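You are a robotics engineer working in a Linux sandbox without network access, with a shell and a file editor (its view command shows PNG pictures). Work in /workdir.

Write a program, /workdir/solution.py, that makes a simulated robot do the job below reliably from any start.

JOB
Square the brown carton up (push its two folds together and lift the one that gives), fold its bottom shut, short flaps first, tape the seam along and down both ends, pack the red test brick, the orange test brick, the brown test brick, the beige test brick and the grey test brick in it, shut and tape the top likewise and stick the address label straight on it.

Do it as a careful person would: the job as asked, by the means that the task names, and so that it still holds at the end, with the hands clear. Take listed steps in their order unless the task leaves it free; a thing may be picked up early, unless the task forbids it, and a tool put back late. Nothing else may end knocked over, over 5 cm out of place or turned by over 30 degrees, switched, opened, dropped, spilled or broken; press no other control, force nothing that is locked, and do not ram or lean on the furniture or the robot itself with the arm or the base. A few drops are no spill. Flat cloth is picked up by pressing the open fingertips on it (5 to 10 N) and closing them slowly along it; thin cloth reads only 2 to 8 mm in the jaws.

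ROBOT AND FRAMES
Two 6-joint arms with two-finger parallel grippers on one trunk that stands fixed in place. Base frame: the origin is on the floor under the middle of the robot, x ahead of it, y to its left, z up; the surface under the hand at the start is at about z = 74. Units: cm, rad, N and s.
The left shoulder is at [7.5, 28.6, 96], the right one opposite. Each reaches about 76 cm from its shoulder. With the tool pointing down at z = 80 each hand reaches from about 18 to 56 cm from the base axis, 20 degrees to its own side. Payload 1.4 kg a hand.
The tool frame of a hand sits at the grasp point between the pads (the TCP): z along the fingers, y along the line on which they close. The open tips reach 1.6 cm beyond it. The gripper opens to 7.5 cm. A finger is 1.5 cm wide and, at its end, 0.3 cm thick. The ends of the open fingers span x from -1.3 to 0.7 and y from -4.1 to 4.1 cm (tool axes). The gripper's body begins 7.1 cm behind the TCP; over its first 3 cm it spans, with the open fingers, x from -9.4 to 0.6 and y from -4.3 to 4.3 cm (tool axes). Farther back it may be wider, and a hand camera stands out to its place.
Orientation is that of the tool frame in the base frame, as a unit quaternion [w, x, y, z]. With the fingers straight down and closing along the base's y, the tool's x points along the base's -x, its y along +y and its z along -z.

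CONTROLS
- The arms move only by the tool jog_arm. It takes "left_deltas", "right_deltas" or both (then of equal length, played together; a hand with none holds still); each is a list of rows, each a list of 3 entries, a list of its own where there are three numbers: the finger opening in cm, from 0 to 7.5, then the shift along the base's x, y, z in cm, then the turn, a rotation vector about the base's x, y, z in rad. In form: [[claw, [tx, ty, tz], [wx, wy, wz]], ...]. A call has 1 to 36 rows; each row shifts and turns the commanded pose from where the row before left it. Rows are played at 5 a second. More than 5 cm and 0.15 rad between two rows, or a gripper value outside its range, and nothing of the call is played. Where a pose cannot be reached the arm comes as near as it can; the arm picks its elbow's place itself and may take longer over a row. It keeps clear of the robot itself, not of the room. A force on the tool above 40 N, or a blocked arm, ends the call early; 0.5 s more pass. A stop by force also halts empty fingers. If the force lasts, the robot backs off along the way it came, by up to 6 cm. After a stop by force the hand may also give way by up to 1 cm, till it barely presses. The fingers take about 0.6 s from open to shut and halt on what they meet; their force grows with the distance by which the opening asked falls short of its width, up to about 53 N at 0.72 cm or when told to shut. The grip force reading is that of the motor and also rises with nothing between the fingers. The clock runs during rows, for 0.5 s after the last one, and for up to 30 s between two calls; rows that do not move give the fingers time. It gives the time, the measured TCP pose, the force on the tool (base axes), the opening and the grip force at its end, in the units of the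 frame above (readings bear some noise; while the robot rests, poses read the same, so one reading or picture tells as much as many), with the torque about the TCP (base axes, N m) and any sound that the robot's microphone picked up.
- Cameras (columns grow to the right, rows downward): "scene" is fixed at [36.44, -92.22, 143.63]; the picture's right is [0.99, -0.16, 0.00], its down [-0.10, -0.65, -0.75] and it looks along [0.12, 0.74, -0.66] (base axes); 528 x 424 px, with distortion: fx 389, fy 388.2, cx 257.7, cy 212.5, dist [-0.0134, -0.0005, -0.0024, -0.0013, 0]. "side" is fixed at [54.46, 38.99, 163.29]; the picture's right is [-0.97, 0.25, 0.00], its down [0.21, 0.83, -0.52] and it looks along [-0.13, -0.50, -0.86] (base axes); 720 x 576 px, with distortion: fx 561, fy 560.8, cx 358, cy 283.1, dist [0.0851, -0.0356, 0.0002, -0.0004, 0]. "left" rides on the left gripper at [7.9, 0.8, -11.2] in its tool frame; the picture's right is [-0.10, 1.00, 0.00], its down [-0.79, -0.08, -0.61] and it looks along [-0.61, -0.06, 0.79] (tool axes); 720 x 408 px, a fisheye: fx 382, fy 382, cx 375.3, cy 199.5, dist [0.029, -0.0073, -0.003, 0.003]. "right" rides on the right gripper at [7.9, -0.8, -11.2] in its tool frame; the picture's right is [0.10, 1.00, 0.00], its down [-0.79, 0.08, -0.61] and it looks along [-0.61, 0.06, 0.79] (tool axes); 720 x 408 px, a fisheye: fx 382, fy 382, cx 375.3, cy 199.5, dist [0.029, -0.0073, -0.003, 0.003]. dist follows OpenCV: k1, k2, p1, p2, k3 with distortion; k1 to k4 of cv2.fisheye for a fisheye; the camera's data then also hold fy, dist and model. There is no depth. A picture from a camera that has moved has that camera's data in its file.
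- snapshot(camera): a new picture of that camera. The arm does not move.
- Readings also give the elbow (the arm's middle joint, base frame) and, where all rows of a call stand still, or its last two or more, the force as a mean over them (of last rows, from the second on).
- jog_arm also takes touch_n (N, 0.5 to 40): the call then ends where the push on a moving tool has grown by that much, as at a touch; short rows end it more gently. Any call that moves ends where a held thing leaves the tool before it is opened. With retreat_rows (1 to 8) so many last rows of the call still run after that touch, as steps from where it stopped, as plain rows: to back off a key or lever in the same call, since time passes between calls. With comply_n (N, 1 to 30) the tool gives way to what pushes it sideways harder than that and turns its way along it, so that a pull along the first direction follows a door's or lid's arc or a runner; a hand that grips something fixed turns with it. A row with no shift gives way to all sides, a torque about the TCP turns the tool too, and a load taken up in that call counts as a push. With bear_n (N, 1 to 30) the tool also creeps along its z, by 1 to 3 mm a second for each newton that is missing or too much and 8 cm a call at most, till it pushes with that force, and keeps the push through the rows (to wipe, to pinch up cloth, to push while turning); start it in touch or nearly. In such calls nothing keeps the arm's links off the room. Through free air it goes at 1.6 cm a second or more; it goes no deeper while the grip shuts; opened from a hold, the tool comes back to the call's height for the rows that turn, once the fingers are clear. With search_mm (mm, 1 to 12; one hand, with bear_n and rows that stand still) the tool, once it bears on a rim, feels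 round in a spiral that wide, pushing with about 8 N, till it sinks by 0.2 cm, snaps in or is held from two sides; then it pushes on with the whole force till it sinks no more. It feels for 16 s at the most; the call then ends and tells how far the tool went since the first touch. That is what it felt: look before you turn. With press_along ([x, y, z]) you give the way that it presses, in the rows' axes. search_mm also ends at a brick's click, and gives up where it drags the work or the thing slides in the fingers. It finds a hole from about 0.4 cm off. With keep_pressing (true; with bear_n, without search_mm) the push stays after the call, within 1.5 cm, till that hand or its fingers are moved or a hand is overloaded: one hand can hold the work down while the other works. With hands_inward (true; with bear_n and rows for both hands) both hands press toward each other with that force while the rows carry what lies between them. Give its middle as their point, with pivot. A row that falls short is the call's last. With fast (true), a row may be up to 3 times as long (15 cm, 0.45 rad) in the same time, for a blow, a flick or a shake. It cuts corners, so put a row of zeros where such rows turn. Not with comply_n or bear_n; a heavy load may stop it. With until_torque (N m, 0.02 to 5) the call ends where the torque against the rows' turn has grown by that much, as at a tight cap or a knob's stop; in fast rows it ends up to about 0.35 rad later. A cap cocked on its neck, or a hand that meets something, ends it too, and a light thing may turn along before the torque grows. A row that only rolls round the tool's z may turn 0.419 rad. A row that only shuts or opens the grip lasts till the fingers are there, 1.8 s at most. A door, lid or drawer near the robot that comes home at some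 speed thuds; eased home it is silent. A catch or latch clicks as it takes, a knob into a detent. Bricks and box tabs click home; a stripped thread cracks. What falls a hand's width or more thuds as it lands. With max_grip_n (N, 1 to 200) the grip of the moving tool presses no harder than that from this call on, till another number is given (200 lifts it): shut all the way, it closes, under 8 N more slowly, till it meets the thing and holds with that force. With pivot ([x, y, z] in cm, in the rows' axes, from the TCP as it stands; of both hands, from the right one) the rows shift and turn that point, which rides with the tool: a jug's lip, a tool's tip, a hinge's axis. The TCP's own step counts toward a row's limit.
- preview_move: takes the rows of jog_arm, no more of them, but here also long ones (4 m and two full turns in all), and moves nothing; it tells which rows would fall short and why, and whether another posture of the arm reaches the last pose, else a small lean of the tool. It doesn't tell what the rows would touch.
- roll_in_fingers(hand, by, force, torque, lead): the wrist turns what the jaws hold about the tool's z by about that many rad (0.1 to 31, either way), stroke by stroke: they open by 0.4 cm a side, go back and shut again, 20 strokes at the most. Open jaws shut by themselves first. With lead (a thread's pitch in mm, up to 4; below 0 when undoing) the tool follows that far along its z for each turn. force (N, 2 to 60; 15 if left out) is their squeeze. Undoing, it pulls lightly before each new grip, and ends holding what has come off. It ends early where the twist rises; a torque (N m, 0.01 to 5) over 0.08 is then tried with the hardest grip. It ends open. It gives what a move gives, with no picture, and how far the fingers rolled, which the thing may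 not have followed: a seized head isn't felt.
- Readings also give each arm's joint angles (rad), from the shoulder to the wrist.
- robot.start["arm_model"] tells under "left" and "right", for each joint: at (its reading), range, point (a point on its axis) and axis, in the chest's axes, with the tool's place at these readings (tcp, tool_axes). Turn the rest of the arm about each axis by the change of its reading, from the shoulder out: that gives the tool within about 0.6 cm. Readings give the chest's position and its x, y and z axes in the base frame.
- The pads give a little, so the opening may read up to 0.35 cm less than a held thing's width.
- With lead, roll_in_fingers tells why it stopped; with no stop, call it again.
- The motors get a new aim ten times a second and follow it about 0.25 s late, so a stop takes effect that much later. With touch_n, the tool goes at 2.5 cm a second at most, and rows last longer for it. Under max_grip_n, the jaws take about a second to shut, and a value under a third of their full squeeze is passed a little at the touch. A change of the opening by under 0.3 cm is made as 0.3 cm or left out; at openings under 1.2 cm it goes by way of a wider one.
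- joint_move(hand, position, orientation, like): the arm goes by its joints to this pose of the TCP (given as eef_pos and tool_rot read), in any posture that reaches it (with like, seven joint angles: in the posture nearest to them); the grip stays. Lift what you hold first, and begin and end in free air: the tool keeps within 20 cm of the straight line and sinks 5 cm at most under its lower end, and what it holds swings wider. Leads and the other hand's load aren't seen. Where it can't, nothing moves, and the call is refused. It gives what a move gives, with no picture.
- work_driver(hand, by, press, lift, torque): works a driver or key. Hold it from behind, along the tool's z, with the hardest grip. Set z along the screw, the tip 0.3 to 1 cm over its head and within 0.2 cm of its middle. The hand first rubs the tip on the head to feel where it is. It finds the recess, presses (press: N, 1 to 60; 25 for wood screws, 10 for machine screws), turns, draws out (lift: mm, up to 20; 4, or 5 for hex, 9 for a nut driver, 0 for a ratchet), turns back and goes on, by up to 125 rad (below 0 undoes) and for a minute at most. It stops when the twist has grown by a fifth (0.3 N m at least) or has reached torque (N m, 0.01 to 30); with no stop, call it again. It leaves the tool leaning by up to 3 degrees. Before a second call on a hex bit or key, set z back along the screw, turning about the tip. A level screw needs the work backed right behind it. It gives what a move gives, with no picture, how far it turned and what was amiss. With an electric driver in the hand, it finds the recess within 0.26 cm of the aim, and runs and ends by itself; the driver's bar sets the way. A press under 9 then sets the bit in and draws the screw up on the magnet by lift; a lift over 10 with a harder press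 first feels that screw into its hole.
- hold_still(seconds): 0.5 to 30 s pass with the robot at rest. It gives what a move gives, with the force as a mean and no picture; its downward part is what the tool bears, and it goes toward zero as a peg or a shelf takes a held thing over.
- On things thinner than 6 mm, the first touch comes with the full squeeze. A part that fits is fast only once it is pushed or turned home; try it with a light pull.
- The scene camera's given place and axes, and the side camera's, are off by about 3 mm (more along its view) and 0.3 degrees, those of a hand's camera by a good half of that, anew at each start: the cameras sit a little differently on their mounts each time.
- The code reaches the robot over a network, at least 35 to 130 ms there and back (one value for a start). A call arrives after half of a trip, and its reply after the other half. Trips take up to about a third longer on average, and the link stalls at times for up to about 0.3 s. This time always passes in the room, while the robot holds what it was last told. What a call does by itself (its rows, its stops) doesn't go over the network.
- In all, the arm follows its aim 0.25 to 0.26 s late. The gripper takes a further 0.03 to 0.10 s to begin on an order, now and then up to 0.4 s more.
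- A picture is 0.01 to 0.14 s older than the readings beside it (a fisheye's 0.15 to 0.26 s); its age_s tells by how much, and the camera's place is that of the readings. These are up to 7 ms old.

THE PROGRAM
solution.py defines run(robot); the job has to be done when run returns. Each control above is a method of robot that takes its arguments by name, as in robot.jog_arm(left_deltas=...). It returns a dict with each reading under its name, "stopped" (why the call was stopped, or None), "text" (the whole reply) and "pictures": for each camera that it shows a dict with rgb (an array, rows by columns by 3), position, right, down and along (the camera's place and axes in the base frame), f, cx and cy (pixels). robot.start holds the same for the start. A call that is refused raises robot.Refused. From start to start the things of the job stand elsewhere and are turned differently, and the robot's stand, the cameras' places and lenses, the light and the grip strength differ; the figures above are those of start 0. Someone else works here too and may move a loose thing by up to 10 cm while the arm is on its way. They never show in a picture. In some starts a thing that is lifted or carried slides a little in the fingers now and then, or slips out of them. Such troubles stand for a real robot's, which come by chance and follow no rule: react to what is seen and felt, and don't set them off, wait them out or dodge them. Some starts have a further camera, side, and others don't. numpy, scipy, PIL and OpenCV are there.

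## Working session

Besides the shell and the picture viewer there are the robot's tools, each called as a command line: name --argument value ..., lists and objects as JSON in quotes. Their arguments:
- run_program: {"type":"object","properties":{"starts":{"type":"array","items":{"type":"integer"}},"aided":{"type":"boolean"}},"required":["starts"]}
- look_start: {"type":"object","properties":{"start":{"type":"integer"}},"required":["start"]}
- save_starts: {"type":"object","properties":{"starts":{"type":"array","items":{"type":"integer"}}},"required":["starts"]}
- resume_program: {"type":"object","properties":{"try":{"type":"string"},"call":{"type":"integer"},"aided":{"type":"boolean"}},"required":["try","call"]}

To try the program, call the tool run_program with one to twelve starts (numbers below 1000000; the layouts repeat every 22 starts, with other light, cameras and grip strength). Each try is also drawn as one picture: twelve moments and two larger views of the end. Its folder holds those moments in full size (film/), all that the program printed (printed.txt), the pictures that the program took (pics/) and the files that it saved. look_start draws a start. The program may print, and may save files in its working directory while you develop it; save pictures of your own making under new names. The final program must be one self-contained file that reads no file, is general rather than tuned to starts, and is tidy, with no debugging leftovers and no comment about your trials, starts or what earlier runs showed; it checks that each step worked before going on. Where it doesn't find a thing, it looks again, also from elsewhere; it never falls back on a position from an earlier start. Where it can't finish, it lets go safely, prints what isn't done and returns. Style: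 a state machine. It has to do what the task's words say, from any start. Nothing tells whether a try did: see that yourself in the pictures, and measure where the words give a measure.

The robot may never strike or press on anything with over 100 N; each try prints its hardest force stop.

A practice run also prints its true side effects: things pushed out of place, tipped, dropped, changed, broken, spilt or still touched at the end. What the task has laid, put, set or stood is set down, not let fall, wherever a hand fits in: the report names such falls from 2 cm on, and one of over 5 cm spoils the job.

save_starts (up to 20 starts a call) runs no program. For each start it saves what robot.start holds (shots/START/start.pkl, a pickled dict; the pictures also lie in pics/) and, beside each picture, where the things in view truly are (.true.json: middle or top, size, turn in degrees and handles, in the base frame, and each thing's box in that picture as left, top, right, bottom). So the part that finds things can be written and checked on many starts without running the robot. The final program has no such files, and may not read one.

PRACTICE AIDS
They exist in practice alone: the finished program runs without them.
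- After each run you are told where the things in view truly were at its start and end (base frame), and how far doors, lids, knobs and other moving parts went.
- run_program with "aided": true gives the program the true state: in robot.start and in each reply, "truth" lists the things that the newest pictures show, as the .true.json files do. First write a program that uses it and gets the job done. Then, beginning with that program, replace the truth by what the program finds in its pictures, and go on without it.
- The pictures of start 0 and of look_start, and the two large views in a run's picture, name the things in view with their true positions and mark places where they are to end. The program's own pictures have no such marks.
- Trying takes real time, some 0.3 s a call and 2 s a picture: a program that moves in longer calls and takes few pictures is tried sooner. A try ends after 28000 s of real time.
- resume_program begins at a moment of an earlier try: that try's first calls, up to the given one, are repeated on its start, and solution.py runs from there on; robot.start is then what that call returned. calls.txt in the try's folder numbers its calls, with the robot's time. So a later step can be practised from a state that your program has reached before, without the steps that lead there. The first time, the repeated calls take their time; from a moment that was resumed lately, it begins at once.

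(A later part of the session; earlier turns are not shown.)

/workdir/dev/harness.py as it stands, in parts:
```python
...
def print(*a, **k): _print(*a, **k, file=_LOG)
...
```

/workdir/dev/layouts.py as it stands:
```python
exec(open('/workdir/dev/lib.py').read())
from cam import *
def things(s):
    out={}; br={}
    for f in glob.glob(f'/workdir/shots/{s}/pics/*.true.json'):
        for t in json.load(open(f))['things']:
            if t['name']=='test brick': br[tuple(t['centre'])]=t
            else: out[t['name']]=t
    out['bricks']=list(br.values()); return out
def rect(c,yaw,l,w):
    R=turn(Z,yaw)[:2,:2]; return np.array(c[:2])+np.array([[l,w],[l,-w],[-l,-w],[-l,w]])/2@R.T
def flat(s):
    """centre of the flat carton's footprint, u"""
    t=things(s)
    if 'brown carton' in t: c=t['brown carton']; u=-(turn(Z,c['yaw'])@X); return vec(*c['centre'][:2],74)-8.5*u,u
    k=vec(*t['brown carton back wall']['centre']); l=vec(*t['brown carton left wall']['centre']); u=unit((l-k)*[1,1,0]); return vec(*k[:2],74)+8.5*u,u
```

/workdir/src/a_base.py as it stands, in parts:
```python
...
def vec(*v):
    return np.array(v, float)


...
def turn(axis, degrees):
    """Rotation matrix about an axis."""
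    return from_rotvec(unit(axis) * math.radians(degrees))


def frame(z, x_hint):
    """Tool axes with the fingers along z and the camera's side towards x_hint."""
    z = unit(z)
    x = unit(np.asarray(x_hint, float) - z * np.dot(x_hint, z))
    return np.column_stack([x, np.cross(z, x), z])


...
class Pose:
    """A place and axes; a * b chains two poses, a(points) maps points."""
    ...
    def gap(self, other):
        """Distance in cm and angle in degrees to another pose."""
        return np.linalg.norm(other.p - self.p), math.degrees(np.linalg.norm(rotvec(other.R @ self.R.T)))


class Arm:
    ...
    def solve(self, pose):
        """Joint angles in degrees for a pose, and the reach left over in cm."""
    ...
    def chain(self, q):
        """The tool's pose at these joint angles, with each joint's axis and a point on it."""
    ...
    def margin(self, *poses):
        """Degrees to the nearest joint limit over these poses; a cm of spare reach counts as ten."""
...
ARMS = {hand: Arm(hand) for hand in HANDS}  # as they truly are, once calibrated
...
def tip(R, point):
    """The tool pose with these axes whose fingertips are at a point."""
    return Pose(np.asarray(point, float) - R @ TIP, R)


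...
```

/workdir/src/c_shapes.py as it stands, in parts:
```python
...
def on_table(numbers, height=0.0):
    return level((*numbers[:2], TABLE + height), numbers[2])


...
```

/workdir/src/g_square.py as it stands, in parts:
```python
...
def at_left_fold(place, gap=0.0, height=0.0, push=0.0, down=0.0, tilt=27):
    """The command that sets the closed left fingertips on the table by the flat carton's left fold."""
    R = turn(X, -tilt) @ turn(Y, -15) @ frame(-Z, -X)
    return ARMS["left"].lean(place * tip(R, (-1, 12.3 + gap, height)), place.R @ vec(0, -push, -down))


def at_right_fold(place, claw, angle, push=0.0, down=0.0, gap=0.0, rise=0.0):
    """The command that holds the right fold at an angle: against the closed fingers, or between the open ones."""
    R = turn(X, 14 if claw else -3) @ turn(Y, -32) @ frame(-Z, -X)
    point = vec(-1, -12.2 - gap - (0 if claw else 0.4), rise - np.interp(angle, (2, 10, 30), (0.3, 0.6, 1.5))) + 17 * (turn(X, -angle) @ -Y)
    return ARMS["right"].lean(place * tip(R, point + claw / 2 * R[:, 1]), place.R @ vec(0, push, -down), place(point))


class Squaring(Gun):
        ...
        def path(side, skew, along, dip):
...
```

```bash
cd /workdir && cat src/d_eyes.py
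```

```text
class Fitted:
    """Counts the outline points that the latest fit had in view, and those that lay on an edge."""

    seen = matched = 0

    def sure(self, count, share=0.55):
        return self.matched >= count and self.matched >= share * self.seen


class Thing(Fitted):
    """Something in the pictures: shape(numbers) lists its prisms with their poses, and x, y and yaw come first."""

    def __init__(self, shape, numbers, spread=(), hinges=()):
        self.shape, self.numbers = shape, np.array(numbers, float)
        self.hinges = hinges  # which of the numbers are angles of folds, to be found anywhere between open and shut
        self.spread = np.r_[np.tile((10, 10, 30), len(numbers) > len(spread)), spread]
        self.expected = self.numbers.copy()

    def parts(self):
        return self.shape(self.numbers)


class Shot(Fitted):
    """A picture in terms of brightness and colour ratios, with the camera that took it and what the arms hide."""

    def __init__(self, name, picture, rig):
        self.name, self.picture = name, picture
        self.given = Pose(picture["position"], np.column_stack([picture[k] for k in ("right", "down", "along")]))
        self.joints = {h: rig.joints(h) for h in HANDS}
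        self.widths = {h: rig.width(h) for h in HANDS}
        self.wobble = np.zeros(6)
        logs = np.log(cv2.GaussianBlur(np.float32(picture["rgb"]), (0, 0), 0.7) + 8)
        self.features = np.dstack([logs.mean(2), logs[..., 0] - logs[..., 1], logs[..., 1] - logs[..., 2]])
        self.pose = self.free = None
        self.maps = {}

    def place(self, error, wobble):
        """Where the camera truly was, given its calibration and this picture's own small error."""
        pose = self.given
        if self.name in HANDS:
            arm, joints = Arm(self.name, error[6:]), self.joints[self.name]
            pose = arm.chain(joints + arm.offsets)[0] * NOMINAL[self.name].chain(joints)[0].inv() * pose
        return pose * nudge(error[:6] + wobble)

    def project(self, points):
        local = (np.asarray(points, np.float32) - np.float32(self.pose.p)) @ np.float32(self.pose.R)
        x, y, z = np.moveaxis(local, -1, 0)
        lens = self.picture
        k = [float(v) for v in lens.get("dist", np.zeros(5))]
        if lens.get("model") == "fisheye":
            r = np.hypot(x, y) + 1e-9
            t = np.minimum(np.arctan2(r, z), 1.5)
            s = t * t
            gain = t * (1 + s * (k[0] + s * (k[1] + s * (k[2] + s * k[3])))) / r
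            x, y = x * gain, y * gain
        else:
            z = np.maximum(z, 0.9 * np.hypot(x, y) + 1e-6)
            x, y = x / z, y / z
            s = x * x + y * y
            gain = 1 + s * (k[0] + s * (k[1] + s * k[4]))
            x, y = (x * gain + 2 * k[2] * x * y + k[3] * (s + 2 * x * x), y * gain + k[2] * (s + 2 * y * y) + 2 * k[3] * x * y)
        return np.float32(np.stack([lens["f"] * x + lens["cx"], lens.get("fy", lens["f"]) * y + lens["cy"]], -1) - 0.5)

    def scale(self, points):
        """Pixels per cm at these points."""
        return self.picture["f"] / np.linalg.norm(np.asarray(points) - self.pose.p, axis=-1)

    @staticmethod
    def sample(image, pixels):
        """The image at a grid of pixels; zero outside it."""
        return cv2.remap(image, np.float32(pixels), None, cv2.INTER_LINEAR)

    def mask_arms(self):
        free = np.ones(self.features.shape[:2], np.float32)
        for hand, arm in ARMS.items():
            balls = arm_balls(hand, arm.chain(self.joints[hand] + arm.offsets)[0], self.widths[hand])
            own = hand == self.name
            balls = balls[self.pose.inv()(balls[:, :3])[:, 2] > (2 if own else 0)]
            radii = (balls[:, 3] + (0.35 if own else 1.0)) * self.scale(balls[:, :3])
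            for (u, v), radius in zip(self.project(balls[:, :3]), radii):
                cv2.circle(free, (int(u), int(v)), int(radius), 0, -1)
        free[:2], free[-2:], free[:, :2], free[:, -2:] = 0, 0, 0, 0
        self.free = free

    def table_colour(self):
        spots = self.project(np.dstack([*np.mgrid[34:70:1.5, -70:40:1.5], np.full((24, 74), TABLE)]))
        values = self.sample(self.features, spots)[self.sample(self.free, spots) > 0.99]
        warmth = values[:, 1] + values[:, 2]
        return np.median(values[warmth < np.quantile(warmth, 0.35)], 0)

    def like(self, colour):
        if colour not in self.maps:
            self.maps[colour] = np.float32(likeness(self.features, colour))
        return self.maps[colour]

    def outline(self, parts, others=()):
        """For each prism, the points in view at which its colour ends: its index, points in its frame, ways out."""
        eye = self.pose.p
        found = [prism.contour(pose.inv()(eye)) for pose, prism in parts]
        owner = np.concatenate([np.full(len(points), i) for i, (points, _) in enumerate(found)])
        local = np.vstack([points for points, _ in found])
        points = np.vstack([pose(points) for (pose, _), (points, _) in zip(parts, found)])
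        out = np.vstack([out @ pose.R.T for (pose, _), (_, out) in zip(parts, found)])
        colours = np.array([prism.colour for _, prism in parts])[owner]
        near = 1 - 0.4 / np.linalg.norm(points - eye, axis=1)
        keep = np.ones(len(points), bool)
        for i, (pose, prism) in enumerate([*parts, *others]):
            back = pose.inv()
            beside = prism.hit(back(eye), back(points + 0.25 * out))
            keep &= np.where((colours == prism.colour) & (i < len(parts)), np.isinf(beside), beside > near) | (owner == i)
            keep &= (prism.hit(back(eye), back(points)) > near) | (owner == i) | (colours == "hole")
        return owner[keep], local[keep], points[keep], out[keep]

    def edges(self, parts, others, reach):
        """Looks across the outline, within reach cm, for the step from each prism's colour to another.

        Gives the points (prism's index, own frame), the normals in the picture, the offsets found and their weights."""
        owner, local, points, out = self.outline(parts, others)
        pixels = self.project(points)
        normals = self.project(points + 0.2 * out) - pixels
        normals /= np.maximum(np.linalg.norm(normals, axis=1), 1e-6)[:, None]
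        keep = self.sample(self.free, pixels[None])[0] > 0.99 if len(pixels) else np.zeros(0, bool)
        owner, local, points, pixels, normals = (a[keep] for a in (owner, local, points, pixels, normals))
        if not len(owner):
            return None
        span = np.maximum(reach * self.scale(points), 2.0)
        steps = np.arange(-math.ceil(span.max()) - 3, math.ceil(span.max()) + 3.1, 0.5)
        lines = pixels[:, None] + steps[:, None] * normals[:, None]
        profile, free = self.sample(self.features, lines), self.sample(self.free, lines) > 0.99
        like = np.zeros(free.shape)
        for i in np.unique(owner):
            like[owner == i] = likeness(profile[owner == i], parts[i][1].colour)
        change = np.linalg.norm((profile[:, 7:-3] - profile[:, 3:-7]) * (0.5, 1, 1), axis=2)
        inside, outside = np.maximum(like[:, :-10], like[:, 2:-8]), like[:, 10:]
        quality = np.sqrt(np.minimum(change, 1) * inside * (1 - 0.85 * outside)) * free[:, :-10] * free[:, 10:]
        peaks = change >= np.maximum(np.roll(change, 1, 1), np.roll(change, -1, 1))
        best = (quality * peaks * np.exp(-0.5 * (steps[5:-5] / span[:, None]) ** 2))[:, 1:-1].argmax(1) + 1
        rows = np.arange(len(best))
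        before, at, after = (change[rows, best + k] for k in (-1, 0, 1))
        offsets = steps[5:-5][best] + np.clip(0.25 * (before - after) / (before - 2 * at + after - 1e-6), -0.5, 0.5)
        return owner, local, normals, offsets, np.clip((quality[rows, best] - 0.12) / 0.15, 0, 1)

    def probes(self, parts, depth, others=()):
        """Pairs of points just within and just outside the outline, by colour."""
        owner, _, points, out = self.outline(parts, others)
        colours = np.array([prism.colour for _, prism in parts])[owner]
        depths = np.where(colours == "hole", 0.6, depth)[:, None]
        return {c: ((points - depths * out)[colours == c], (points + depths * out)[colours == c]) for c in set(colours)}

    def agreement(self, probes, shifts):
        """How well the probes match the picture, for each of many shifts of them."""
        total = np.zeros(len(shifts))
        for colour, pair in probes.items():
            inner, outer = (self.project(np.float32(p[::2]) + np.float32(shifts)[:, None]) for p in pair)
            free = self.sample(self.free, inner) * self.sample(self.free, outer)
            total += (free * (self.sample(self.like(colour), inner) - self.sample(self.like(colour), outer) - 0.2)).sum(1)
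        return total


class Eyes:
    """Takes pictures, finds things in them, and calibrates the cameras and the arms' joints against each other."""

    FIXED = vec(0.25, 0.25, 0.4, 0.25, 0.25, 0.25)  # how far off a camera may sit, in cm and degrees
    RIDING = np.r_[0.15, 0.15, 0.2, 0.15, 0.15, 0.15, 0.6, 0.6, 0.6, 4, 2.5, 2.5, 0.6, 0.6, 0.6]  # then the arm's own errors
    WOBBLE = vec(0.15, 0.15, 0.15, 0.25, 0.25, 0.25)

    def __init__(self, robot, rig):
        self.robot, self.rig = robot, rig
        self.fixed = [name for name in robot.start["pictures"] if name not in HANDS]
        self.errors = {name: np.zeros(15 if name in HANDS else 6) for name in (*self.fixed, *HANDS)}
        self.tints = {}

    def shoot(self, *names):
        return [self.develop(name, self.robot.snapshot(camera=name)["pictures"][name]) for name in names]

    def develop(self, name, picture):
        shot = Shot(name, picture, self.rig)
        shot.pose = shot.place(self.errors[name], shot.wobble)
        shot.mask_arms()
        if name not in self.tints:
            self.tints[name] = shot.table_colour()
        shot.features -= self.tints[name]
        return shot

    def search(self, thing, shots, reach, spin, step=1.0, others=()):
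        """Moves a thing to where its outline matches best on a grid of places and turns. Gives the score."""
        along = np.arange(-reach, reach + 1e-6, step)
        shifts = np.array([(x, y, 0) for x in along for y in along])
        size = np.ptp(np.vstack([pose(prism.corners) for pose, prism in thing.parts()]), axis=0).max()
        best = (-np.inf,)
        for yaw in np.linspace(-spin, spin, 2 * math.ceil(math.radians(spin) * size / 2 / step / 1.3) + 1):
            numbers = thing.numbers.copy()
            numbers[2] += yaw
            parts = thing.shape(numbers)
            scores = sum(shot.agreement(shot.probes(parts, 0.3 + step / 2, others), shifts) for shot in shots)
            numbers[:2] += shifts[scores.argmax(), :2]
            if scores.max() > best[0]:
                best = (scores.max(), numbers)
        thing.numbers = best[1]
        return best[0]

    def unfold(self, thing, shots, others=()):
        """Turns each of a thing's folds to the angle at which its outline matches best."""
        shifts = np.array([(x, y, 0) for x in (-0.7, 0, 0.7) for y in (-0.7, 0, 0.7)])

        def score(index, angle):
            parts = thing.shape(np.where(np.arange(len(thing.numbers)) == index, angle, thing.numbers))
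            total = sum(shot.agreement(shot.probes(parts, 0.8, others), shifts) for shot in shots).max()
            return total - min(abs(angle - thing.expected[index]) / 5, 4)

        for index in thing.hinges:
            thing.numbers[index] = thing.expected[index] = max((thing.numbers[index], *range(2, 99, 6)), key=partial(score, index))

    def fit(self, things, shots, reaches=(1.2, 0.8, 0.5, 0.3, 0.3), calibrate=(), loose=1.0, others=(), moving=True):
        """Adjusts things, each picture's own error and the cameras named till the outlines lie on the edges seen."""
        blocks = [(t.numbers, t.expected, t.spread if moving else t.spread * 1e-4) for t in things]
        blocks += [(s.wobble, 0, self.WOBBLE * (loose if s.name in HANDS else 0.3)) for s in shots]
        blocks += [(self.errors[name], 0, self.RIDING if name in HANDS else self.FIXED) for name in calibrate]
        ends = np.cumsum([len(block[0]) for block in blocks])
        slots = [slice(end - len(block[0]), end) for end, block in zip(ends, blocks)]
        for reach in reaches:
            shapes = [[t.shape(t.numbers + d) for d in 0.05 * np.eye(len(t.numbers) + 1, len(t.numbers), -1)] for t in things]
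            rows, offsets, weights, sigmas, whose = [], [], [], [], []
            for j, shot in enumerate(shots):
                error = self.errors[shot.name]
                shot.pose = shot.place(error, shot.wobble)
                cameras = [(slots[len(things) + j], [shot.pose * nudge(d) for d in 0.05 * np.eye(6)])]
                if shot.name in calibrate:
                    cameras += [(slots[len(things) + len(shots) + calibrate.index(shot.name)],
                                 [shot.place(error + d, shot.wobble) for d in 0.05 * np.eye(len(error))])]
                for i, variants in enumerate(shapes):
                    rest = [part for k, v in enumerate(shapes) if k != i for part in v[0]]
                    found = shot.edges(variants[0], [*rest, *others], reach)
                    if found is None:
                        continue
                    owner, local, normals, offset, weight = found
                    points, *moved = (np.einsum("nij,nj->ni", np.array([pose.R for pose, _ in parts])[owner], local)
                                      + np.array([pose.p for pose, _ in parts])[owner] for parts in variants)
                    pixels = shot.project(points)
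                    slope = np.stack([((shot.project(points + 0.1 * d) - pixels) * normals).sum(1) / 0.1 for d in np.eye(3)], 1)
                    row = np.zeros((len(points), ends[-1]))
                    for slot, places in [(slots[i], moved)] + [(s, [(shot.pose * p.inv())(points) for p in poses]) for s, poses in cameras]:
                        row[:, slot] = np.stack([((place - points) * slope).sum(1) / 0.05 for place in places], 1)
                    rows.append(row)
                    offsets.append(offset)
                    weights.append(weight)
                    sigmas.append(np.hypot(0.6, 0.1 * shot.scale(points)))
                    whose.append(np.full((len(points), 2), (i, j)))
            for item in (*things, *shots):
                item.seen = item.matched = 0
            if not rows:
                return
            rows, (offsets, weights, sigmas, whose) = np.vstack(rows), map(np.concatenate, (offsets, weights, sigmas, whose))
            prior = 1 / np.concatenate([block[2] for block in blocks]) ** 2
            pull = np.concatenate([block[1] - block[0] for block in blocks])
            step = np.zeros(ends[-1])
            for slack in (1 + 3 * reach, 1 + 2 * reach, 1 + reach, 1.3):
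                w = weights / sigmas ** 2 / (1 + ((offsets - rows @ step) / sigmas / slack) ** 2) ** 2
                step = np.linalg.solve(rows.T @ (rows * w[:, None]) + np.diag(prior), rows.T @ (w * offsets) + prior * pull)
            for (values, _, _), slot in zip(blocks, slots):
                values += step[slot]
            good = (weights > 0.3) & (np.abs(offsets - rows @ step) < 2.2 * sigmas)
            for column, items in zip(whose.T, (things, shots)):
                for i, item in enumerate(items):
                    item.seen, item.matched = int((column == i).sum()), int(good[column == i].sum())
        for shot in shots:
            shot.pose = shot.place(self.errors[shot.name], shot.wobble)

    def spots(self, colour, shots, region, height, size, count):
        """The likeliest places of a patch of colour, about size cm wide, at a height over a region of the table."""
        grid = np.mgrid[region[0]:region[1]:0.5, region[2]:region[3]:0.5]
        points = np.dstack([*grid, np.full(grid.shape[1:], height)])
        free = [shot.sample(shot.free, shot.project(points)) for shot in shots]
        votes = sum(f * shot.sample(shot.like(colour), shot.project(points)) for f, shot in zip(free, shots)) / (sum(free) + 0.3)
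        votes = cv2.GaussianBlur(votes, (0, 0), size * 0.7) - 0.6 * cv2.GaussianBlur(votes, (0, 0), size * 2.5)
        peaks = np.argwhere((votes == cv2.dilate(votes, np.ones((7, 7)))) & (votes > 0.06))
        return [points[i, j, :2] for i, j in sorted(peaks, key=lambda p: -votes[p[0], p[1]])[:count]]

    def best(self, candidates, shots, reach, spin, step=1.0, others=()):
        """Of several guesses at a thing, the one that the pictures bear out best, fitted to them."""
        if not candidates:
            return None
        thing = max(candidates, key=lambda t: self.search(t, shots, reach, spin, step, others))
        if thing.hinges:
            self.unfold(thing, shots, others)
            self.search(thing, shots, 1.5, 3, 0.75, others)
        thing.expected[:3] = thing.numbers[:3]
        self.fit([thing], shots, others=others)
        return thing

    def refind(self, thing, shots, count, others=(), wide=12):
        """Fits a thing to new pictures, near where it was or else farther off. Tells whether it was found."""
        before, fits = thing.numbers.copy(), []
        for reach, spin, step in ((1.5, 6, 0.75), (wide, 5 * wide, 1.0)):
            thing.numbers, thing.expected = before.copy(), before.copy()
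            self.best([thing], shots, reach, spin, step, others)
            if thing.sure(count, 0.75):
                return True
            if thing.sure(count):
                fits.append((thing.matched, thing.numbers))
        thing.numbers = max(fits, key=lambda fit: fit[0])[1] if fits else before
        return bool(fits)

    def align(self, shot, things):
        """Finds where a hand's camera, not yet calibrated, stood towards things whose places are known."""
        parts = [part for thing in things for part in thing.parts()]
        along = np.arange(-6, 6.1, 0.75)
        shifts = np.array([(x, y, 0) for x in along for y in along])
        start, best = shot.place(self.errors[shot.name], np.zeros(6)), (-np.inf,)
        centre = np.r_[(start.p + start.R[:, 2] * 25)[:2], TABLE]
        for angle, rise in itertools.product((-5, 0, 5), (-2, 0, 2)):
            shot.pose = start.turned(turn(Z, angle), centre).shifted(rise * Z)
            scores = shot.agreement(shot.probes(parts, 0.8), shifts)
            if scores.max() > best[0]:
                best = (scores.max(), shot.pose.shifted(-shifts[scores.argmax()]))
        change = start.inv() * best[1]
        shot.wobble = np.r_[change.p, np.degrees(rotvec(change.R))]
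        self.fit(things, [shot], (2.0, 1.5, 1.2, 0.8), loose=25, moving=False)

    def calibrate(self, things, shots):
        """Works out the errors of the cameras and arms from pictures of things that the fixed cameras have found."""
        for shot in shots:
            if shot.name in HANDS:
                self.align(shot, things)
        self.fit(things, shots, (1.0, 0.6, 0.4), loose=25)
        good = [shot for shot in shots if shot.name not in HANDS or shot.sure(60, 0.6)]
        self.fit(things, good, (0.5, 0.5), calibrate=tuple(self.errors))
        for shot in shots:
            shot.wobble[:] = 0
        self.fit(things, shots, (1.0, 0.6, 0.4, 0.3), calibrate=tuple(self.errors))
        for hand in HANDS:
            self.rig.calibrate(hand, self.errors[hand][6:])
        for shot in shots:
            shot.mask_arms()
        return all(sum(shot.name == hand and shot.sure(60, 0.65) for shot in shots) >= 3 for hand in HANDS)
```

```bash
cd /workdir && dev/ol 059_start104 170 slide_carton | head -60; echo ======; dev/ol 059_start90 190 stand_up | head -70; echo ======; dev/ol 059_start107 190 stand_up | head -70
```

```text
== slide_carton t69 from #33 real 174
   look [(36, 'right')] flat_shape True 74/75 [ 44.6 -23.6  13.5] moved [ 0.  -0.3  0.5]
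   TRUE #36 route 1.5 to [ 42.   -32.    13.05] carton [45.1, -23.4, 74.2] yaw -77.0 tilt 0
   look [(40, 'right'), (41, 'scene')] flat_shape True 186/192 [ 42.7 -31.8  15.1] moved [0.7 0.2 2.1]
== open_carton t85 from #41 real 205
   look [(46, 'left'), (47, 'right')] tube_shape True 148/152 [ 42.9 -32.4  14.9   3. ] moved [ 0.2 -0.7 -0.3]
   TRUE #52 th 3 carton [43.1, -31.5, 74.2] yaw -74.0 tilt 0; pe gun [45.6, -72.7, 76.9] yaw 0.0 tilt 0
#53 t114 jog l p[ 38.4 -20.5  77.1] F[-0.  0.  1.] w0.00 | r p[ 51.  -58.8  79.4] F[ 3. -3.  1.] w0.00 stops so far: 1 // stopped in row 19 (right hand): the arm was bloc
open_carton: the hands were stopped at the folds
#54 t115 jog l p[ 38.8 -21.7  78.1] F[-3.  5.  1.] w2.50 stops so far: 1
#55 t117 jog l p[ 37.2 -20.3  83.8] F[ 0. -0. -2.] w2.50 stops so far: 1
== open_carton t117 from #55 real 259
#56 t118 jog l p[ 37.8 -19.8  85.2] F[ 4. -6. -1.] w7.44 stops so far: 1
#57 t121 jog r p[ 48.2 -55.5  83.8] F[10. -9. -1.] w7.46 stops so far: 1
#58 t122 jog l p[ 38.3 -18.4  85. ] F[ 2. -5. -0.] w7.44 | r p[ 50.1 -57.9  87. ] F[ 7. -7.  0.] w7.46 stops so far: 1
#59 t123 jog l p[ 38.  -18.5  85.3] F[ 6. -8. -1.] w7.44 | r p[ 49.4 -57.4  85.4] F[-1.  2.  1.] w7.46 stops so far: 1
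   look [(60, 'left'), (61, 'right')] tube_shape True 150/155 [ 43.4 -34.2  15.5   3. ] moved [ 0.4 -1.7  0.7]
#62 t126 jog l p[ 38.8 -22.4  78. ] F[-5.  7.  2.] w0.00 stops so far: 1
#63 t129 jog l p[ 38.6 -22.4  77. ] F[-5.  9.  7.] w0.00 stops so far: 1
#64 t132 jog r p[ 50.8 -62.4  76.5] F[-11.  12.   3.] w0.00 stops so far: 1
#65 t133 jog r p[ 51.5 -63.   75.9] F[-2.  2.  3.] w0.00 stops so far: 1
#66 t137 jog l p[ 38.6 -22.7  76.9] F[-7. 15. 10.] w0.00 | r p[ 50.4 -60.4  75.1] F[ 0. -6.  3.] w0.00 stops so far: 1
   TRUE #66 th 3 carton [43.3, -32.9, 74.2] yaw -72.0 tilt 0; pe gun [45.6, -72.7, 76.9] yaw 0.0 tilt 0
#67 t142 jog l p[ 38.5 -22.   77.1] F[ 0. -0. -0.] w0.00 | r p[ 51.1 -60.8  77.4] F[ 6. -5. -0.] w0.00 stops so far: 2 // stopped in row 19 (right hand): the arm was bloc
open_carton: the hands were stopped at the folds
#68 t143 jog l p[ 39.  -23.3  77.9] F[-4.  7.  2.] w2.50 stops so far: 2
#69 t145 jog l p[ 37.5 -22.2  83.7] F[ 6. -8. -1.] w2.50 stops so far: 2
#70 t146 jog r p[ 49.7 -58.5  77.1] F[-1.  2.  0.] w2.50 stops so far: 2
#71 t147 jog r p[ 47.7 -58.9  83.8] F[ 8. -8. -0.] w2.50 stops so far: 2
== open_carton t147 from #71 real 310
#72 t149 jog l p[ 38.6 -21.6  85. ] F[ 5. -9.  1.] w7.49 stops so far: 2
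#73 t151 jog r p[ 49.2 -57.4  85.1] F[-2.  0.  2.] w7.49 stops so far: 2
#74 t152 jog l p[ 38.1 -20.6  85.4] F[ 4. -8. -1.] w7.49 | r p[ 50.2 -58.8  84.2] F[ 8. -7.  2.] w7.49 stops so far: 2
#75 t153 jog r p[ 50.4 -59.2  86. ] F[ 5. -5.  1.] w7.49 stops so far: 2
   look [(76, 'left'), (77, 'right')] tube_shape True 145/151 [ 43.6 -35.5  17.7   2.8] moved [ 0.2 -1.4  2.1]
open_carton: the carton has been moved
== END slide_carton #77
======
== stand_up t166 from #72 real 340
   TRUE #72 way -1 -12 5 15 12 lw 80
   look [(75, 'left'), (76, 'scene')] tube_shape True 263/294 [ 46.8 -23.3   3.7  79.8] moved [ 0.1 -0.1  0. ]
   TRUE #78 pinched 0.27 kbf -9; lw 78; carton [45.6, -22.8, 74.6] yaw -88.0 tilt 4
   TRUE #80 stood kbf -7; lw 74; carton [36.5, -29.1, 86.9] yaw -59.0 tilt 74
   look [(87, 'scene'), (88, 'left'), (89, 'right')] (False,) True 464/525 [ 53.7 -17.8  43.6  74.2  -1.1  -0.5   2.2  -0.4] moved [ 9.2  8.2 15.6]
   TRUE #89 inspected lw 75; carton [45.6, -22.2, 87.6] yaw -47.0 tilt 90
== stage_gun t203 from #89 real 409
   look [(93, 'right')] gun_shape True 55/71 [ 48.  -72.2   0.1] moved [0.1 0.1 0.2]
   look [(103, 'right')] gun_shape True 58/71 [ 43.  -60.1  31.2] moved [ 0.  -0.1  1.2]
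== short_flaps t233 from #103 real 451
   look [(108, 'scene'), (109, 'right'), (110, 'left')] (False,) True 284/353 [ 53.4 -17.8  43.9  73.9  -1.4  -1.3   1.8   0.1] moved [-0.3 -0.   0.2]
   TRUE #111 both kbf -7; fbf -11; lw 27; rbf 9; carton [48.1, -19.3, 87.6] yaw -24.0 tilt 90
   TRUE #113 right over fbf -27; lw 31; carton [48.6, -20.0, 88.0] yaw -20.0 tilt 87
   TRUE #118 left over kbf -5; fbf -37; ftf -6; lw 10; rbf 5; carton [38.5, -10.2, 87.6] yaw -17.0 tilt 90
   look [(124, 'scene'), (125, 'left'), (126, 'right')] (False,) False 257/493 [ 53.4 -17.8  43.9  73.9  -1.4  82.    1.8  82. ] moved [0. 0. 0.]
   look [(124, 'scene'), (125, 'left'), (126, 'right')] (False,) False 201/497 [ 53.4 -17.8  43.9  73.9  -1.4  82.    1.8  82. ] moved [0. 0. 0.]
short_flaps: the carton does not stand at the work place
== seek_carton t303 from #126 real 564
   look [(130, 'scene'), (131, 'left'), (132, 'right')] tube_shape False 89/288 [ 53.4 -17.8  43.9   2. ] moved [0. 0. 0.]
   look [(130, 'scene'), (131, 'left'), (132, 'right')] tube_shape False 77/352 [ 53.4 -17.8  43.9  40. ] moved [0. 0. 0.]
   look [(130, 'scene'), (131, 'left'), (132, 'right')] tube_shape False 121/473 [ 53.4 -17.8  43.9  85. ] moved [0. 0. 0.]
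   look [(130, 'scene'), (131, 'left'), (132, 'right')] (False,) False 179/455 [ 53.4 -17.8  43.9  85.    0.    0.    0.    0. ] moved [0. 0. 0.]
   look [(130, 'scene'), (131, 'left'), (132, 'right')] (False,) False 160/469 [ 53.4 -17.8  43.9  85.    0.   82.    0.   82. ] moved [0. 0. 0.]
seek_carton: the carton was not found
== seek_carton t315 from #132 real 601
   look [(136, 'scene'), (137, 'left'), (138, 'right')] tube_shape False 92/289 [ 53.4 -17.8  43.9   2. ] moved [0. 0. 0.]
   look [(136, 'scene'), (137, 'left'), (138, 'right')] tube_shape False 82/320 [ 53.4 -17.8  43.9  40. ] moved [0. 0. 0.]
   look [(136, 'scene'), (137, 'left'), (138, 'right')] tube_shape False 111/446 [ 53.4 -17.8  43.9  85. ] moved [0. 0. 0.]
   look [(136, 'scene'), (137, 'left'), (138, 'right')] (False,) False 161/436 [ 53.4 -17.8  43.9  85.    0.    0.    0.    0. ] moved [0. 0. 0.]
   look [(136, 'scene'), (137, 'left'), (138, 'right')] (False,) False 163/455 [ 53.4 -17.8  43.9  85.    0.   82.    0.   82. ] moved [0. 0. 0.]
seek_carton: the carton was not found
== END seek_carton #138
======
== stand_up t168 from #76 real 354
   TRUE #76 way -1 -12 0 22 11 lw 80; carton [47.1, -26.2, 74.2] yaw -94.0 tilt 0
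   look [(79, 'left'), (80, 'scene')] tube_shape True 310/327 [ 45.6 -25.6  -2.9  79.4] moved [-0.1 -0.   0.1]
   TRUE #82 pinched 0.27 kbf -13; lw 78; carton [46.1, -25.4, 75.0] yaw -95.0 tilt 5
   TRUE #84 stood kbf 16; lw 77; carton [39.5, -28.7, 87.6] yaw -63.0 tilt 90
   look [(91, 'scene'), (92, 'left'), (93, 'right')] (False,) True 454/484 [ 45.7 -26.3  28.2  77.8   4.9   3.5   0.6  -3.8] moved [ 1.2 -0.3  0.2]
   TRUE #93 inspected kbf 4; lw 77; carton [38.6, -29.2, 87.6] yaw -62.0 tilt 90
== stage_gun t204 from #93 real 415
   look [(97, 'right')] gun_shape True 56/71 [ 48.  -72.5   0.2] moved [-0.8  0.  -0.1]
   look [(107, 'right')] gun_shape True 61/70 [ 43.1 -60.2  29.3] moved [ 0.1 -0.2 -0.7]
== short_flaps t229 from #107 real 451
   look [(112, 'scene'), (113, 'right'), (114, 'left')] (False,) True 224/244 [ 45.7 -26.1  28.5  77.    4.2   3.6   1.5  -1.9] moved [-0.   0.2  0.3]
   TRUE #115 both kbf 3; fbf 4; lw 31; carton [42.6, -27.7, 87.6] yaw -23.0 tilt 90
   TRUE #117 right over kbf 3; fbf 10; lbf -5; lw 48; carton [47.6, -29.3, 87.6] yaw -26.0 tilt 90
   TRUE #122 left over kbf 3; lw 59; carton [50.6, -22.2, 87.7] yaw -32.0 tilt 90
   look [(128, 'scene'), (129, 'left'), (130, 'right')] (False,) True 411/424 [ 57.4 -16.3  58.   60.    3.4  -0.4   1.6  -1.4] moved [11.7  9.8 29.5]
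   TRUE #130 inspected kbf 3; lw 59; carton [50.7, -22.2, 87.6] yaw -32.0 tilt 90; pe gun [41.4, -63.3, 76.9] yaw 28.0 tilt 0
short_flaps: the short flaps do not stay down
== short_flaps t297 from #130 real 547
   TRUE #130 travel right 0.5 via 0 kbf 3; lw 59; carton [50.7, -22.2, 87.6] yaw -32.0 tilt 90; pe gun [41.4, -63.3, 76.9] yaw 28.0 tilt 0
#133 t312 jog l p[ 44.   -7.9 100. ] F[ 1.  0. -1.] w0.00 | r p[ 70.5 -26.7  96.9] F[10. -2.  1.] w0.00 stopped in row 2 (right hand): the force on the tool passed its limit at 40 N (the rea
   look [(135, 'scene'), (136, 'right'), (137, 'left')] (False,) True 200/243 [ 58.4 -14.8  61.6  58.7   3.6   0.2   0.9   2.5] moved [1.  1.5 3.5]
#138 t322 jog l p[ 52.1 -15.3  99. ] F[ 2. -0.  0.] w0.00 | r p[ 70.3 -25.2 100. ] F[-35.  -1. -12.] w0.00 stopped in row 24 (right hand): the force on the tool passed its limit at 40 N (the
   TRUE #138 both kbf -6; fbf -7; lbf 25; lw 75; rbf 28; carton [57.8, -26.7, 87.6] yaw -20.0 tilt 90
   TRUE #140 right over fbf -9; lbf 36; lw 75; rbf 9; carton [58.0, -25.5, 88.1] yaw -19.0 tilt 91
   TRUE #145 left over ktf 4; fbf -8; lbf 66; lw 85; carton [56.8, -26.4, 88.5] yaw -29.0 tilt 90
   look [(151, 'scene'), (152, 'left'), (153, 'right')] (False,) True 290/415 [ 62.3 -19.9  62.   81.6  -1.6  69.3  -8.6  86. ] moved [ 3.8 -5.1  0.4]
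   TRUE #153 inspected fbf -7; lbf 37; lw 82; carton [58.7, -28.1, 87.6] yaw -28.0 tilt 90; pe gun [41.4, -63.3, 76.9] yaw 28.0 tilt 0
short_flaps: the short flaps do not stay down
== short_flaps t381 from #155 real 669
   TRUE #155 travel right 0.5 via 1 fbf -7; lbf 37; lw 82; carton [58.7, -28.1, 87.6] yaw -28.0 tilt 90; pe gun [41.4, -63.3, 76.9] yaw 28.0 tilt 0
   look [(160, 'scene'), (161, 'right'), (162, 'left')] (False,) True 202/241 [ 62.9 -20.3  61.9  79.7  -2.7  69.3  -7.5   9.2] moved [ 0.7 -0.4 -0. ]
   TRUE #163 both fbf -7; lbf 66; lw 87; rbf 12; carton [61.8, -31.6, 87.6] yaw -31.0 tilt 90
   TRUE #165 right over fbf -7; lbf 75; lw 92; rbf 12; carton [63.3, -32.3, 87.6] yaw -31.0 tilt 90
   TRUE #170 left over fbf -7; lbf 165; lw 84; carton [59.7, -28.4, 90.6] yaw -24.0 tilt 92
   look [(176, 'scene'), (177, 'left'), (178, 'right')] (False,) True 454/470 [ 63.9 -20.9  64.7  87.3  -1.7  75.3  -8.9  12.4] moved [ 1.  -0.6  2.7]
   TRUE #178 inspected fbf -7; lbf 126; lw 87; carton [61.0, -29.6, 87.6] yaw -26.0 tilt 90; pe gun [41.4, -63.3, 76.9] yaw 28.0 tilt 0
short_flaps: the short flaps do not stay down
== END short_flaps #178
```

```bash
cd /workdir; sed -n 1,25p dev/vis.py | cut -c1-200
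```

```text
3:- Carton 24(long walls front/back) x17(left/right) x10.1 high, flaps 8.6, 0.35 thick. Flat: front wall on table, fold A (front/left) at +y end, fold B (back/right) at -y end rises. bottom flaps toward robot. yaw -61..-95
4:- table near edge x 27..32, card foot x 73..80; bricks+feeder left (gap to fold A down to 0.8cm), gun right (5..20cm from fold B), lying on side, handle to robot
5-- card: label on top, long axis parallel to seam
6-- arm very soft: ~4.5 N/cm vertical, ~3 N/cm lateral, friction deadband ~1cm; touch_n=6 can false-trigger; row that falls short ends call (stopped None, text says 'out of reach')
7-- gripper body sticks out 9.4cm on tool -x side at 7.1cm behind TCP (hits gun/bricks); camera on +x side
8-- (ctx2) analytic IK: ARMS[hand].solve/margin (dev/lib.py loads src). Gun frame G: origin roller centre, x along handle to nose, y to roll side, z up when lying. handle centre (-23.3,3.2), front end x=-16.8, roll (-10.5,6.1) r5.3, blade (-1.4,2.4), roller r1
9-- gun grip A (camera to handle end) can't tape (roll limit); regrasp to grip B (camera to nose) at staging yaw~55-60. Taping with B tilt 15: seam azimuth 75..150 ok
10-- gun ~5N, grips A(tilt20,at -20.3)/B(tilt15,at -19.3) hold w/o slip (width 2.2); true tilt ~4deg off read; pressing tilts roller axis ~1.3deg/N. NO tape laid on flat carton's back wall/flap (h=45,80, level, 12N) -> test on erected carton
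--
--
41:- (ctx7) gun can be 0.4cm from fold B, bricks 0.5 from A -> PLAN: park gun first, drag flat carton (right hand open tips) to standard place (43,-24..-33, yaw 0) so over-fold needs no shift; pinch for tip_up searched over (side, skew). In run 016 a 13cm comm
42:- (ctx8) dev/x now takes full try name: dev/x 053_start73 46. Squaring: layers are flush at folds; lever = .347 - eccentricity (A upper edge .205, B lower edge .205) -> put tip EDGES at hinge height (A .3, B .9). 053: drag by open tips turns carton only 30%
43:- run 055: closed right tip, vertical (outer face overhangs) opens at 18N; hook at table height needs >21N; blocked at 24N. Wall hinge range 2..135. => two-stage: open with closed tips, release, then hook over-fold. Don't slide the left tip forward on the t
44-- (ctx9) state machine in z_job (go(spy,rig,state,until,fails)); dev/ol RUN width pattern. Wall springback 49deg. Table impacts at 6cm/s give 40N stops -> approach <=0.4/row. Controller refuses own-body collisions (camera vs upper arm, plate) -> ease(). Ske
exec(open('/workdir/dev/layouts.py').read()); exec(open('/workdir/dev/dry.py').read().split('\n',1)[1])
import time
class FakeRig:
    def __init__(s,q,w): s.q,s.w=q,w
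    def joints(s,h): return np.array(s.q[h],float)
    def width(s,h): return s.w[h]
    def pose(s,h): return ARMS[h].chain(s.joints(h)+ARMS[h].offsets)[0]
class FakeRobot:
    start={'pictures':{'scene':0,'side':0,'left':0,'right':0}}
def picture(path):
    d=json.load(open(path[:-4]+'.json')); d['rgb']=cv2.imread(path)[...,::-1].copy(); return d
def start_eyes(s):
    st=pickle.load(open(f'/workdir/shots/{s}/start.pkl','rb')); rig=FakeRig({h:np.degrees(np.delete(st[h+'_joint angles'],2)) for h in HANDS},{h:7.5 for h in HANDS})
    for a in ARMS.values(): a.calibrate(np.zeros(9))
    e=Eyes(FakeRobot,rig); return e,{n:e.develop(n,st['pictures'][n]) for n in st['pictures']}
def overlay(shot,things,zoom=1,box=None,mask=True):
    im=shot.picture['rgb'][...,::-1].copy()
    if mask: im[shot.free<.5]=im[shot.free<.5]//2+np.uint8([60,0,60])
    x0,y0=0,0
    if box: x0,y0,x1,y1=box; im=im[y0:y1,x0:x1]
    im=cv2.resize(im,None,fx=zoom,fy=zoom,interpolation=cv2.INTER_CUBIC)
    allp=[t.parts() if hasattr(t,'parts') else t for t in things if t is not None]
    for i,parts in enumerate(allp):
        f=shot.edges(parts,[p for k,v in enumerate(allp) if k!=i for p in v],.3)
        if f is None: continue
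```

```bash
cd /workdir && cat > tmp/t20.py <<'E'
import sys; sys.path.insert(0,'dev')
import glob
exec(''.join(open(f).read() for f in sorted(glob.glob('src/[a-z]_*.py'))))
np.set_printoptions(precision=1,suppress=True,linewidth=200)
for name,n in (('110',(42.1,-30.9,29.8)),('104',(42.9,-32.4,14.9)),('90',(46.8,-26.7,3)),('107',(45.6,-29,-3)),('a',(46,-20,30)),('b',(46,-20,15)),('c',(46,-20,-10))):
    place=on_table(n)
    a=at_right_fold(place*Pose(1.1*Y),0,12,0); b=at_right_fold(place*Pose(1.1*Y),0,12,22)
    qa,qb=ARMS['right'].solve(a)[0],ARMS['right'].solve(b)[0]
    print(name,'gap %.1f %.0f'%a.gap(b),qb-qa,qb, 'left %.1f'%at_left_fold(place,0.8).gap(at_left_fold(place,0.8,0,16,10.4))[0])
E
python3 tmp/t20.py
```

```text
110 gap 17.1 40 [  4.7   2.7   4.4  27.7 -12.2   5.5] [-27.9  64.2  62.8  69.3  51.1 -53.3] left 6.4
104 gap 17.1 38 [  5.4   2.4   4.6  25.2 -14.9   5.5] [-34.   53.8  83.   53.2  51.2 -44.8] left 5.9
90 gap 15.8 34 [  6.3   1.8   3.8  18.6 -19.2   5.5] [-28.2  42.1 103.7  30.6  54.1 -28.6] left 6.5
107 gap 15.5 34 [  6.1   1.8   3.8  18.2 -19.4   5.5] [-33.5  38.1 110.9  26.6  54.4 -27.8] left 7.1
a gap 17.0 37 [  6.1   2.3   4.   23.6 -16.3   5.5] [-13.6  58.9  72.5  54.5  51.7 -40.3] left 7.2
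b gap 16.1 34 [  6.3   1.9   3.8  19.4 -18.9   5.5] [-17.8  44.7  99.   34.   53.7 -30.2] left 6.2
c gap 12.2 28 [  5.8   1.    2.2   9.7 -22.    5.5] [-22.9  24.2 132.8   4.6  60.6 -12. ] left 7.6
```

```bash
cd /workdir && cat tmp/t14.py | head -20; cat > tmp/t21.py <<'E'
import sys
import glob
exec(''.join(open(f).read() for f in sorted(glob.glob('src/[a-z]_*.py'))))
np.set_printoptions(precision=1,suppress=True,linewidth=200)
arm=ARMS['right']
def defl(place,R,F=22):
    point=vec(-1,-11.5,0)+17*(turn(X,-10)@-Y)
    pose=place*tip(R,point); q,_=arm.solve(pose); _,axes,pts=arm.chain(q)
    d=np.degrees(np.cross(axes,place(point)-pts)@(place.R@vec(0,F,0))/arm.SPRINGS)
    return d[3:], arm.margin(pose), (arm.LIMITS[:,1]-q-d).min().round(), (q+d-arm.LIMITS[:,0]).min().round()
for name,n in (('110',(42.1,-30.9,29.8)),('104',(42.9,-32.4,14.9)),('90',(46.8,-26.7,3)),('c',(46,-20,-10))):
    place=on_table(n); print(name)
    for lab,R in [('t%d l%d s%d'%(t,l,s),turn(Z,s)@turn(X,l)@turn(Y,-t)@frame(-Z,-X)) for t,l,s in ((32,-3,0),(42,-3,0),(42,-3,-25),(42,-3,25),(32,14,0),(42,14,0))]+[('cam left t%d l%d'%(t,l),turn(Y,-t)@turn(X,l)@frame(-Z,Y)) for t,l in ((32,-15),(45,-15),(55,-15),(55,-25))]:
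        print('  ',lab,*defl(place,R))
E
python3 tmp/t21.py
```

```text
exec(open('/workdir/dev/vis.py').read())
def comps(j,numbers):
    place = on_table(numbers)
    folded = body_points(tube_shape((*numbers[:3], FOLD_LIMIT)))
    hand = arm_balls("left", at_left_fold(place, gap=1.5), 0)
    return np.round([clearance(folded,j.obstacles()),clearance(hand,j.obstacles()),ARMS["left"].margin(at_left_fold(place, 1, push=21, down=12)),*(ARMS['right'].margin(at_right_fold(place, *state)) for state in ((0, 10, 21), (OPEN, 30, 0, 0, 2, 6), (OPEN, 80, 0, 0, 2, 6))),place((0,12,0))[0]],1)
for s,ps in ((0,[(42,-24,28.4),(43.6,-24.3,27.2)]),(5,[(38,-36,0),(39.2,-35.2,13.1),(42,-32,13.2),(42.8,-32.5,14.2)]),(17,[(46,-20,18.5),(46.9,-19.4,23),(44,-20,23),(45.5,-20.4,22.4)])):
    j,r=dry_job(s)
    for p in ps: print(s,p,comps(j,p),round(j.squaring_room(p),2))
for s in range(22):
    j,r=dry_job(s); g=j.squaring_place(); print(s,j.carton.numbers.round(0),g.round(0),comps(j,g),round(j.squaring_room(g),2))
110
   t32 l-3 s0 [1587.8 -697.7  317.3] 37.37675540497939 -1542.0 -636.0
   t42 l-3 s0 [1531.3 -703.7  317.3] 51.623919430981964 -1474.0 -652.0
   t42 l-3 s-25 [1433.6 -775.2  287.6] 65.9320694343184 -1352.0 -709.0
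   t42 l-3 s25 [1579.4 -481.9  268.1] -7.7690777399975985 -1572.0 -436.0
   t32 l14 s0 [1593.7 -542.1  224.1] -29.100020526060533 -1585.0 -489.0
   t42 l14 s0 [1555.4 -515.3  290.5] -7.507234827611455 -1541.0 -471.0
   cam left t32 l-15 [1488.  -738.2    0. ] 57.451138080110724 -1423.0 -672.0
   cam left t45 l-15 [1315.1 -810.4   -0. ] 54.21916018753569 -1235.0 -756.0
   cam left t55 l-15 [1125.8 -903.3    0. ] 45.30479361419061 -1033.0 -858.0
   cam left t55 l-25 [1038.9 -999.9   -0. ] 53.57797225352765 -927.0 -946.0
104
   t32 l-3 s0 [1443.9 -855.1  317.3] 59.54067963194109 -1384.0 -791.0
   t42 l-3 s0 [1398.9 -869.2  317.3] 55.1543734130137 -1327.0 -814.0
   t42 l-3 s-25 [1287.8 -901.7  287.6] 71.46879146322195 -1197.0 -830.0
   t42 l-3 s25 [1477.2 -687.7  287.6] 35.64306789629795 -1439.0 -641.0
   t32 l14 s0 [1500.4 -718.5  308.3] 17.81616521953005 -1472.0 -664.0
   t42 l14 s0 [1455.  -708.6  308.3] 44.89068317639287 -1410.0 -663.0
   cam left t32 l-15 [1372.9 -880.2    0. ] 69.49472274392514 -1296.0 -810.0
   cam left t45 l-15 [1217.  -945.8   -0. ] 59.02878191833643 -1123.0 -887.0
   cam left t55 l-15 [ 1038.6 -1027.3     0. ] 50.768863734529205 -930.0 -976.0
   cam left t55 l-25 [  952.6 -1087.7    -0. ] 51.476907797285264 -828.0 -1027.0
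90
   t32 l-3 s0 [ 1070.7 -1099.3   317.3] 71.2636859207138 -995.0 -1028.0
   t42 l-3 s0 [ 1048.1 -1113.7   317.3] 64.26518146713019 -957.0 -1049.0
   t42 l-3 s-25 [  910.  -1098.1   287.6] 59.18604682803603 -809.0 -1015.0
   t42 l-3 s25 [ 1167.5 -1019.8   287.6] 50.45854134453395 -1100.0 -969.0
   t32 l14 s0 [ 1192.7 -1000.9   308.3] 57.1124292135319 -1136.0 -944.0
   t42 l14 s0 [ 1159.6 -1014.5   308.3] 51.077502782884736 -1085.0 -963.0
   cam left t32 l-15 [ 1056.  -1113.4     0. ] 62.686688322330205 -965.0 -1034.0
   cam left t45 l-15 [  946.7 -1153.6     0. ] 53.653920547813684 -834.0 -1083.0
   cam left t55 l-15 [  808.8 -1201.4     0. ] 45.530745249723395 -678.0 -1137.0
   cam left t55 l-25 [  715.7 -1216.2    -0. ] 34.557151905612415 -574.0 -1140.0
c
   t32 l-3 s0 [  563.3 -1259.6   317.3] 44.52775931721985 -470.0 -1179.0
   t42 l-3 s0 [  568.6 -1262.8   317.3] 34.22383806609511 -458.0 -1186.0
   t42 l-3 s-25 [  369.  -1238.7   287.6] 34.26804754179096 -257.0 -1141.0
   t42 l-3 s25 [  751.4 -1222.1   287.6] 42.11696310072023 -655.0 -1164.0
   t32 l14 s0 [  790.3 -1186.9   308.3] 51.85967604937528 -707.0 -1124.0
   t42 l14 s0 [  776.2 -1197.3   308.3] 40.94629355857114 -674.0 -1138.0
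   cam left t32 l-15 [  603.  -1281.6    -0. ] 33.70267285165633 -497.0 -1191.0
   cam left t45 l-15 [  562.  -1291.3    -0. ] 23.078483622363308 -429.0 -1206.0
   cam left t55 l-15 [  492.7 -1305.5     0. ] 18.01538114816111 -335.0 -1225.0
   cam left t55 l-25 [  351.3 -1301.9    -0. ] 11.505562160920903 -187.0 -1205.0
```

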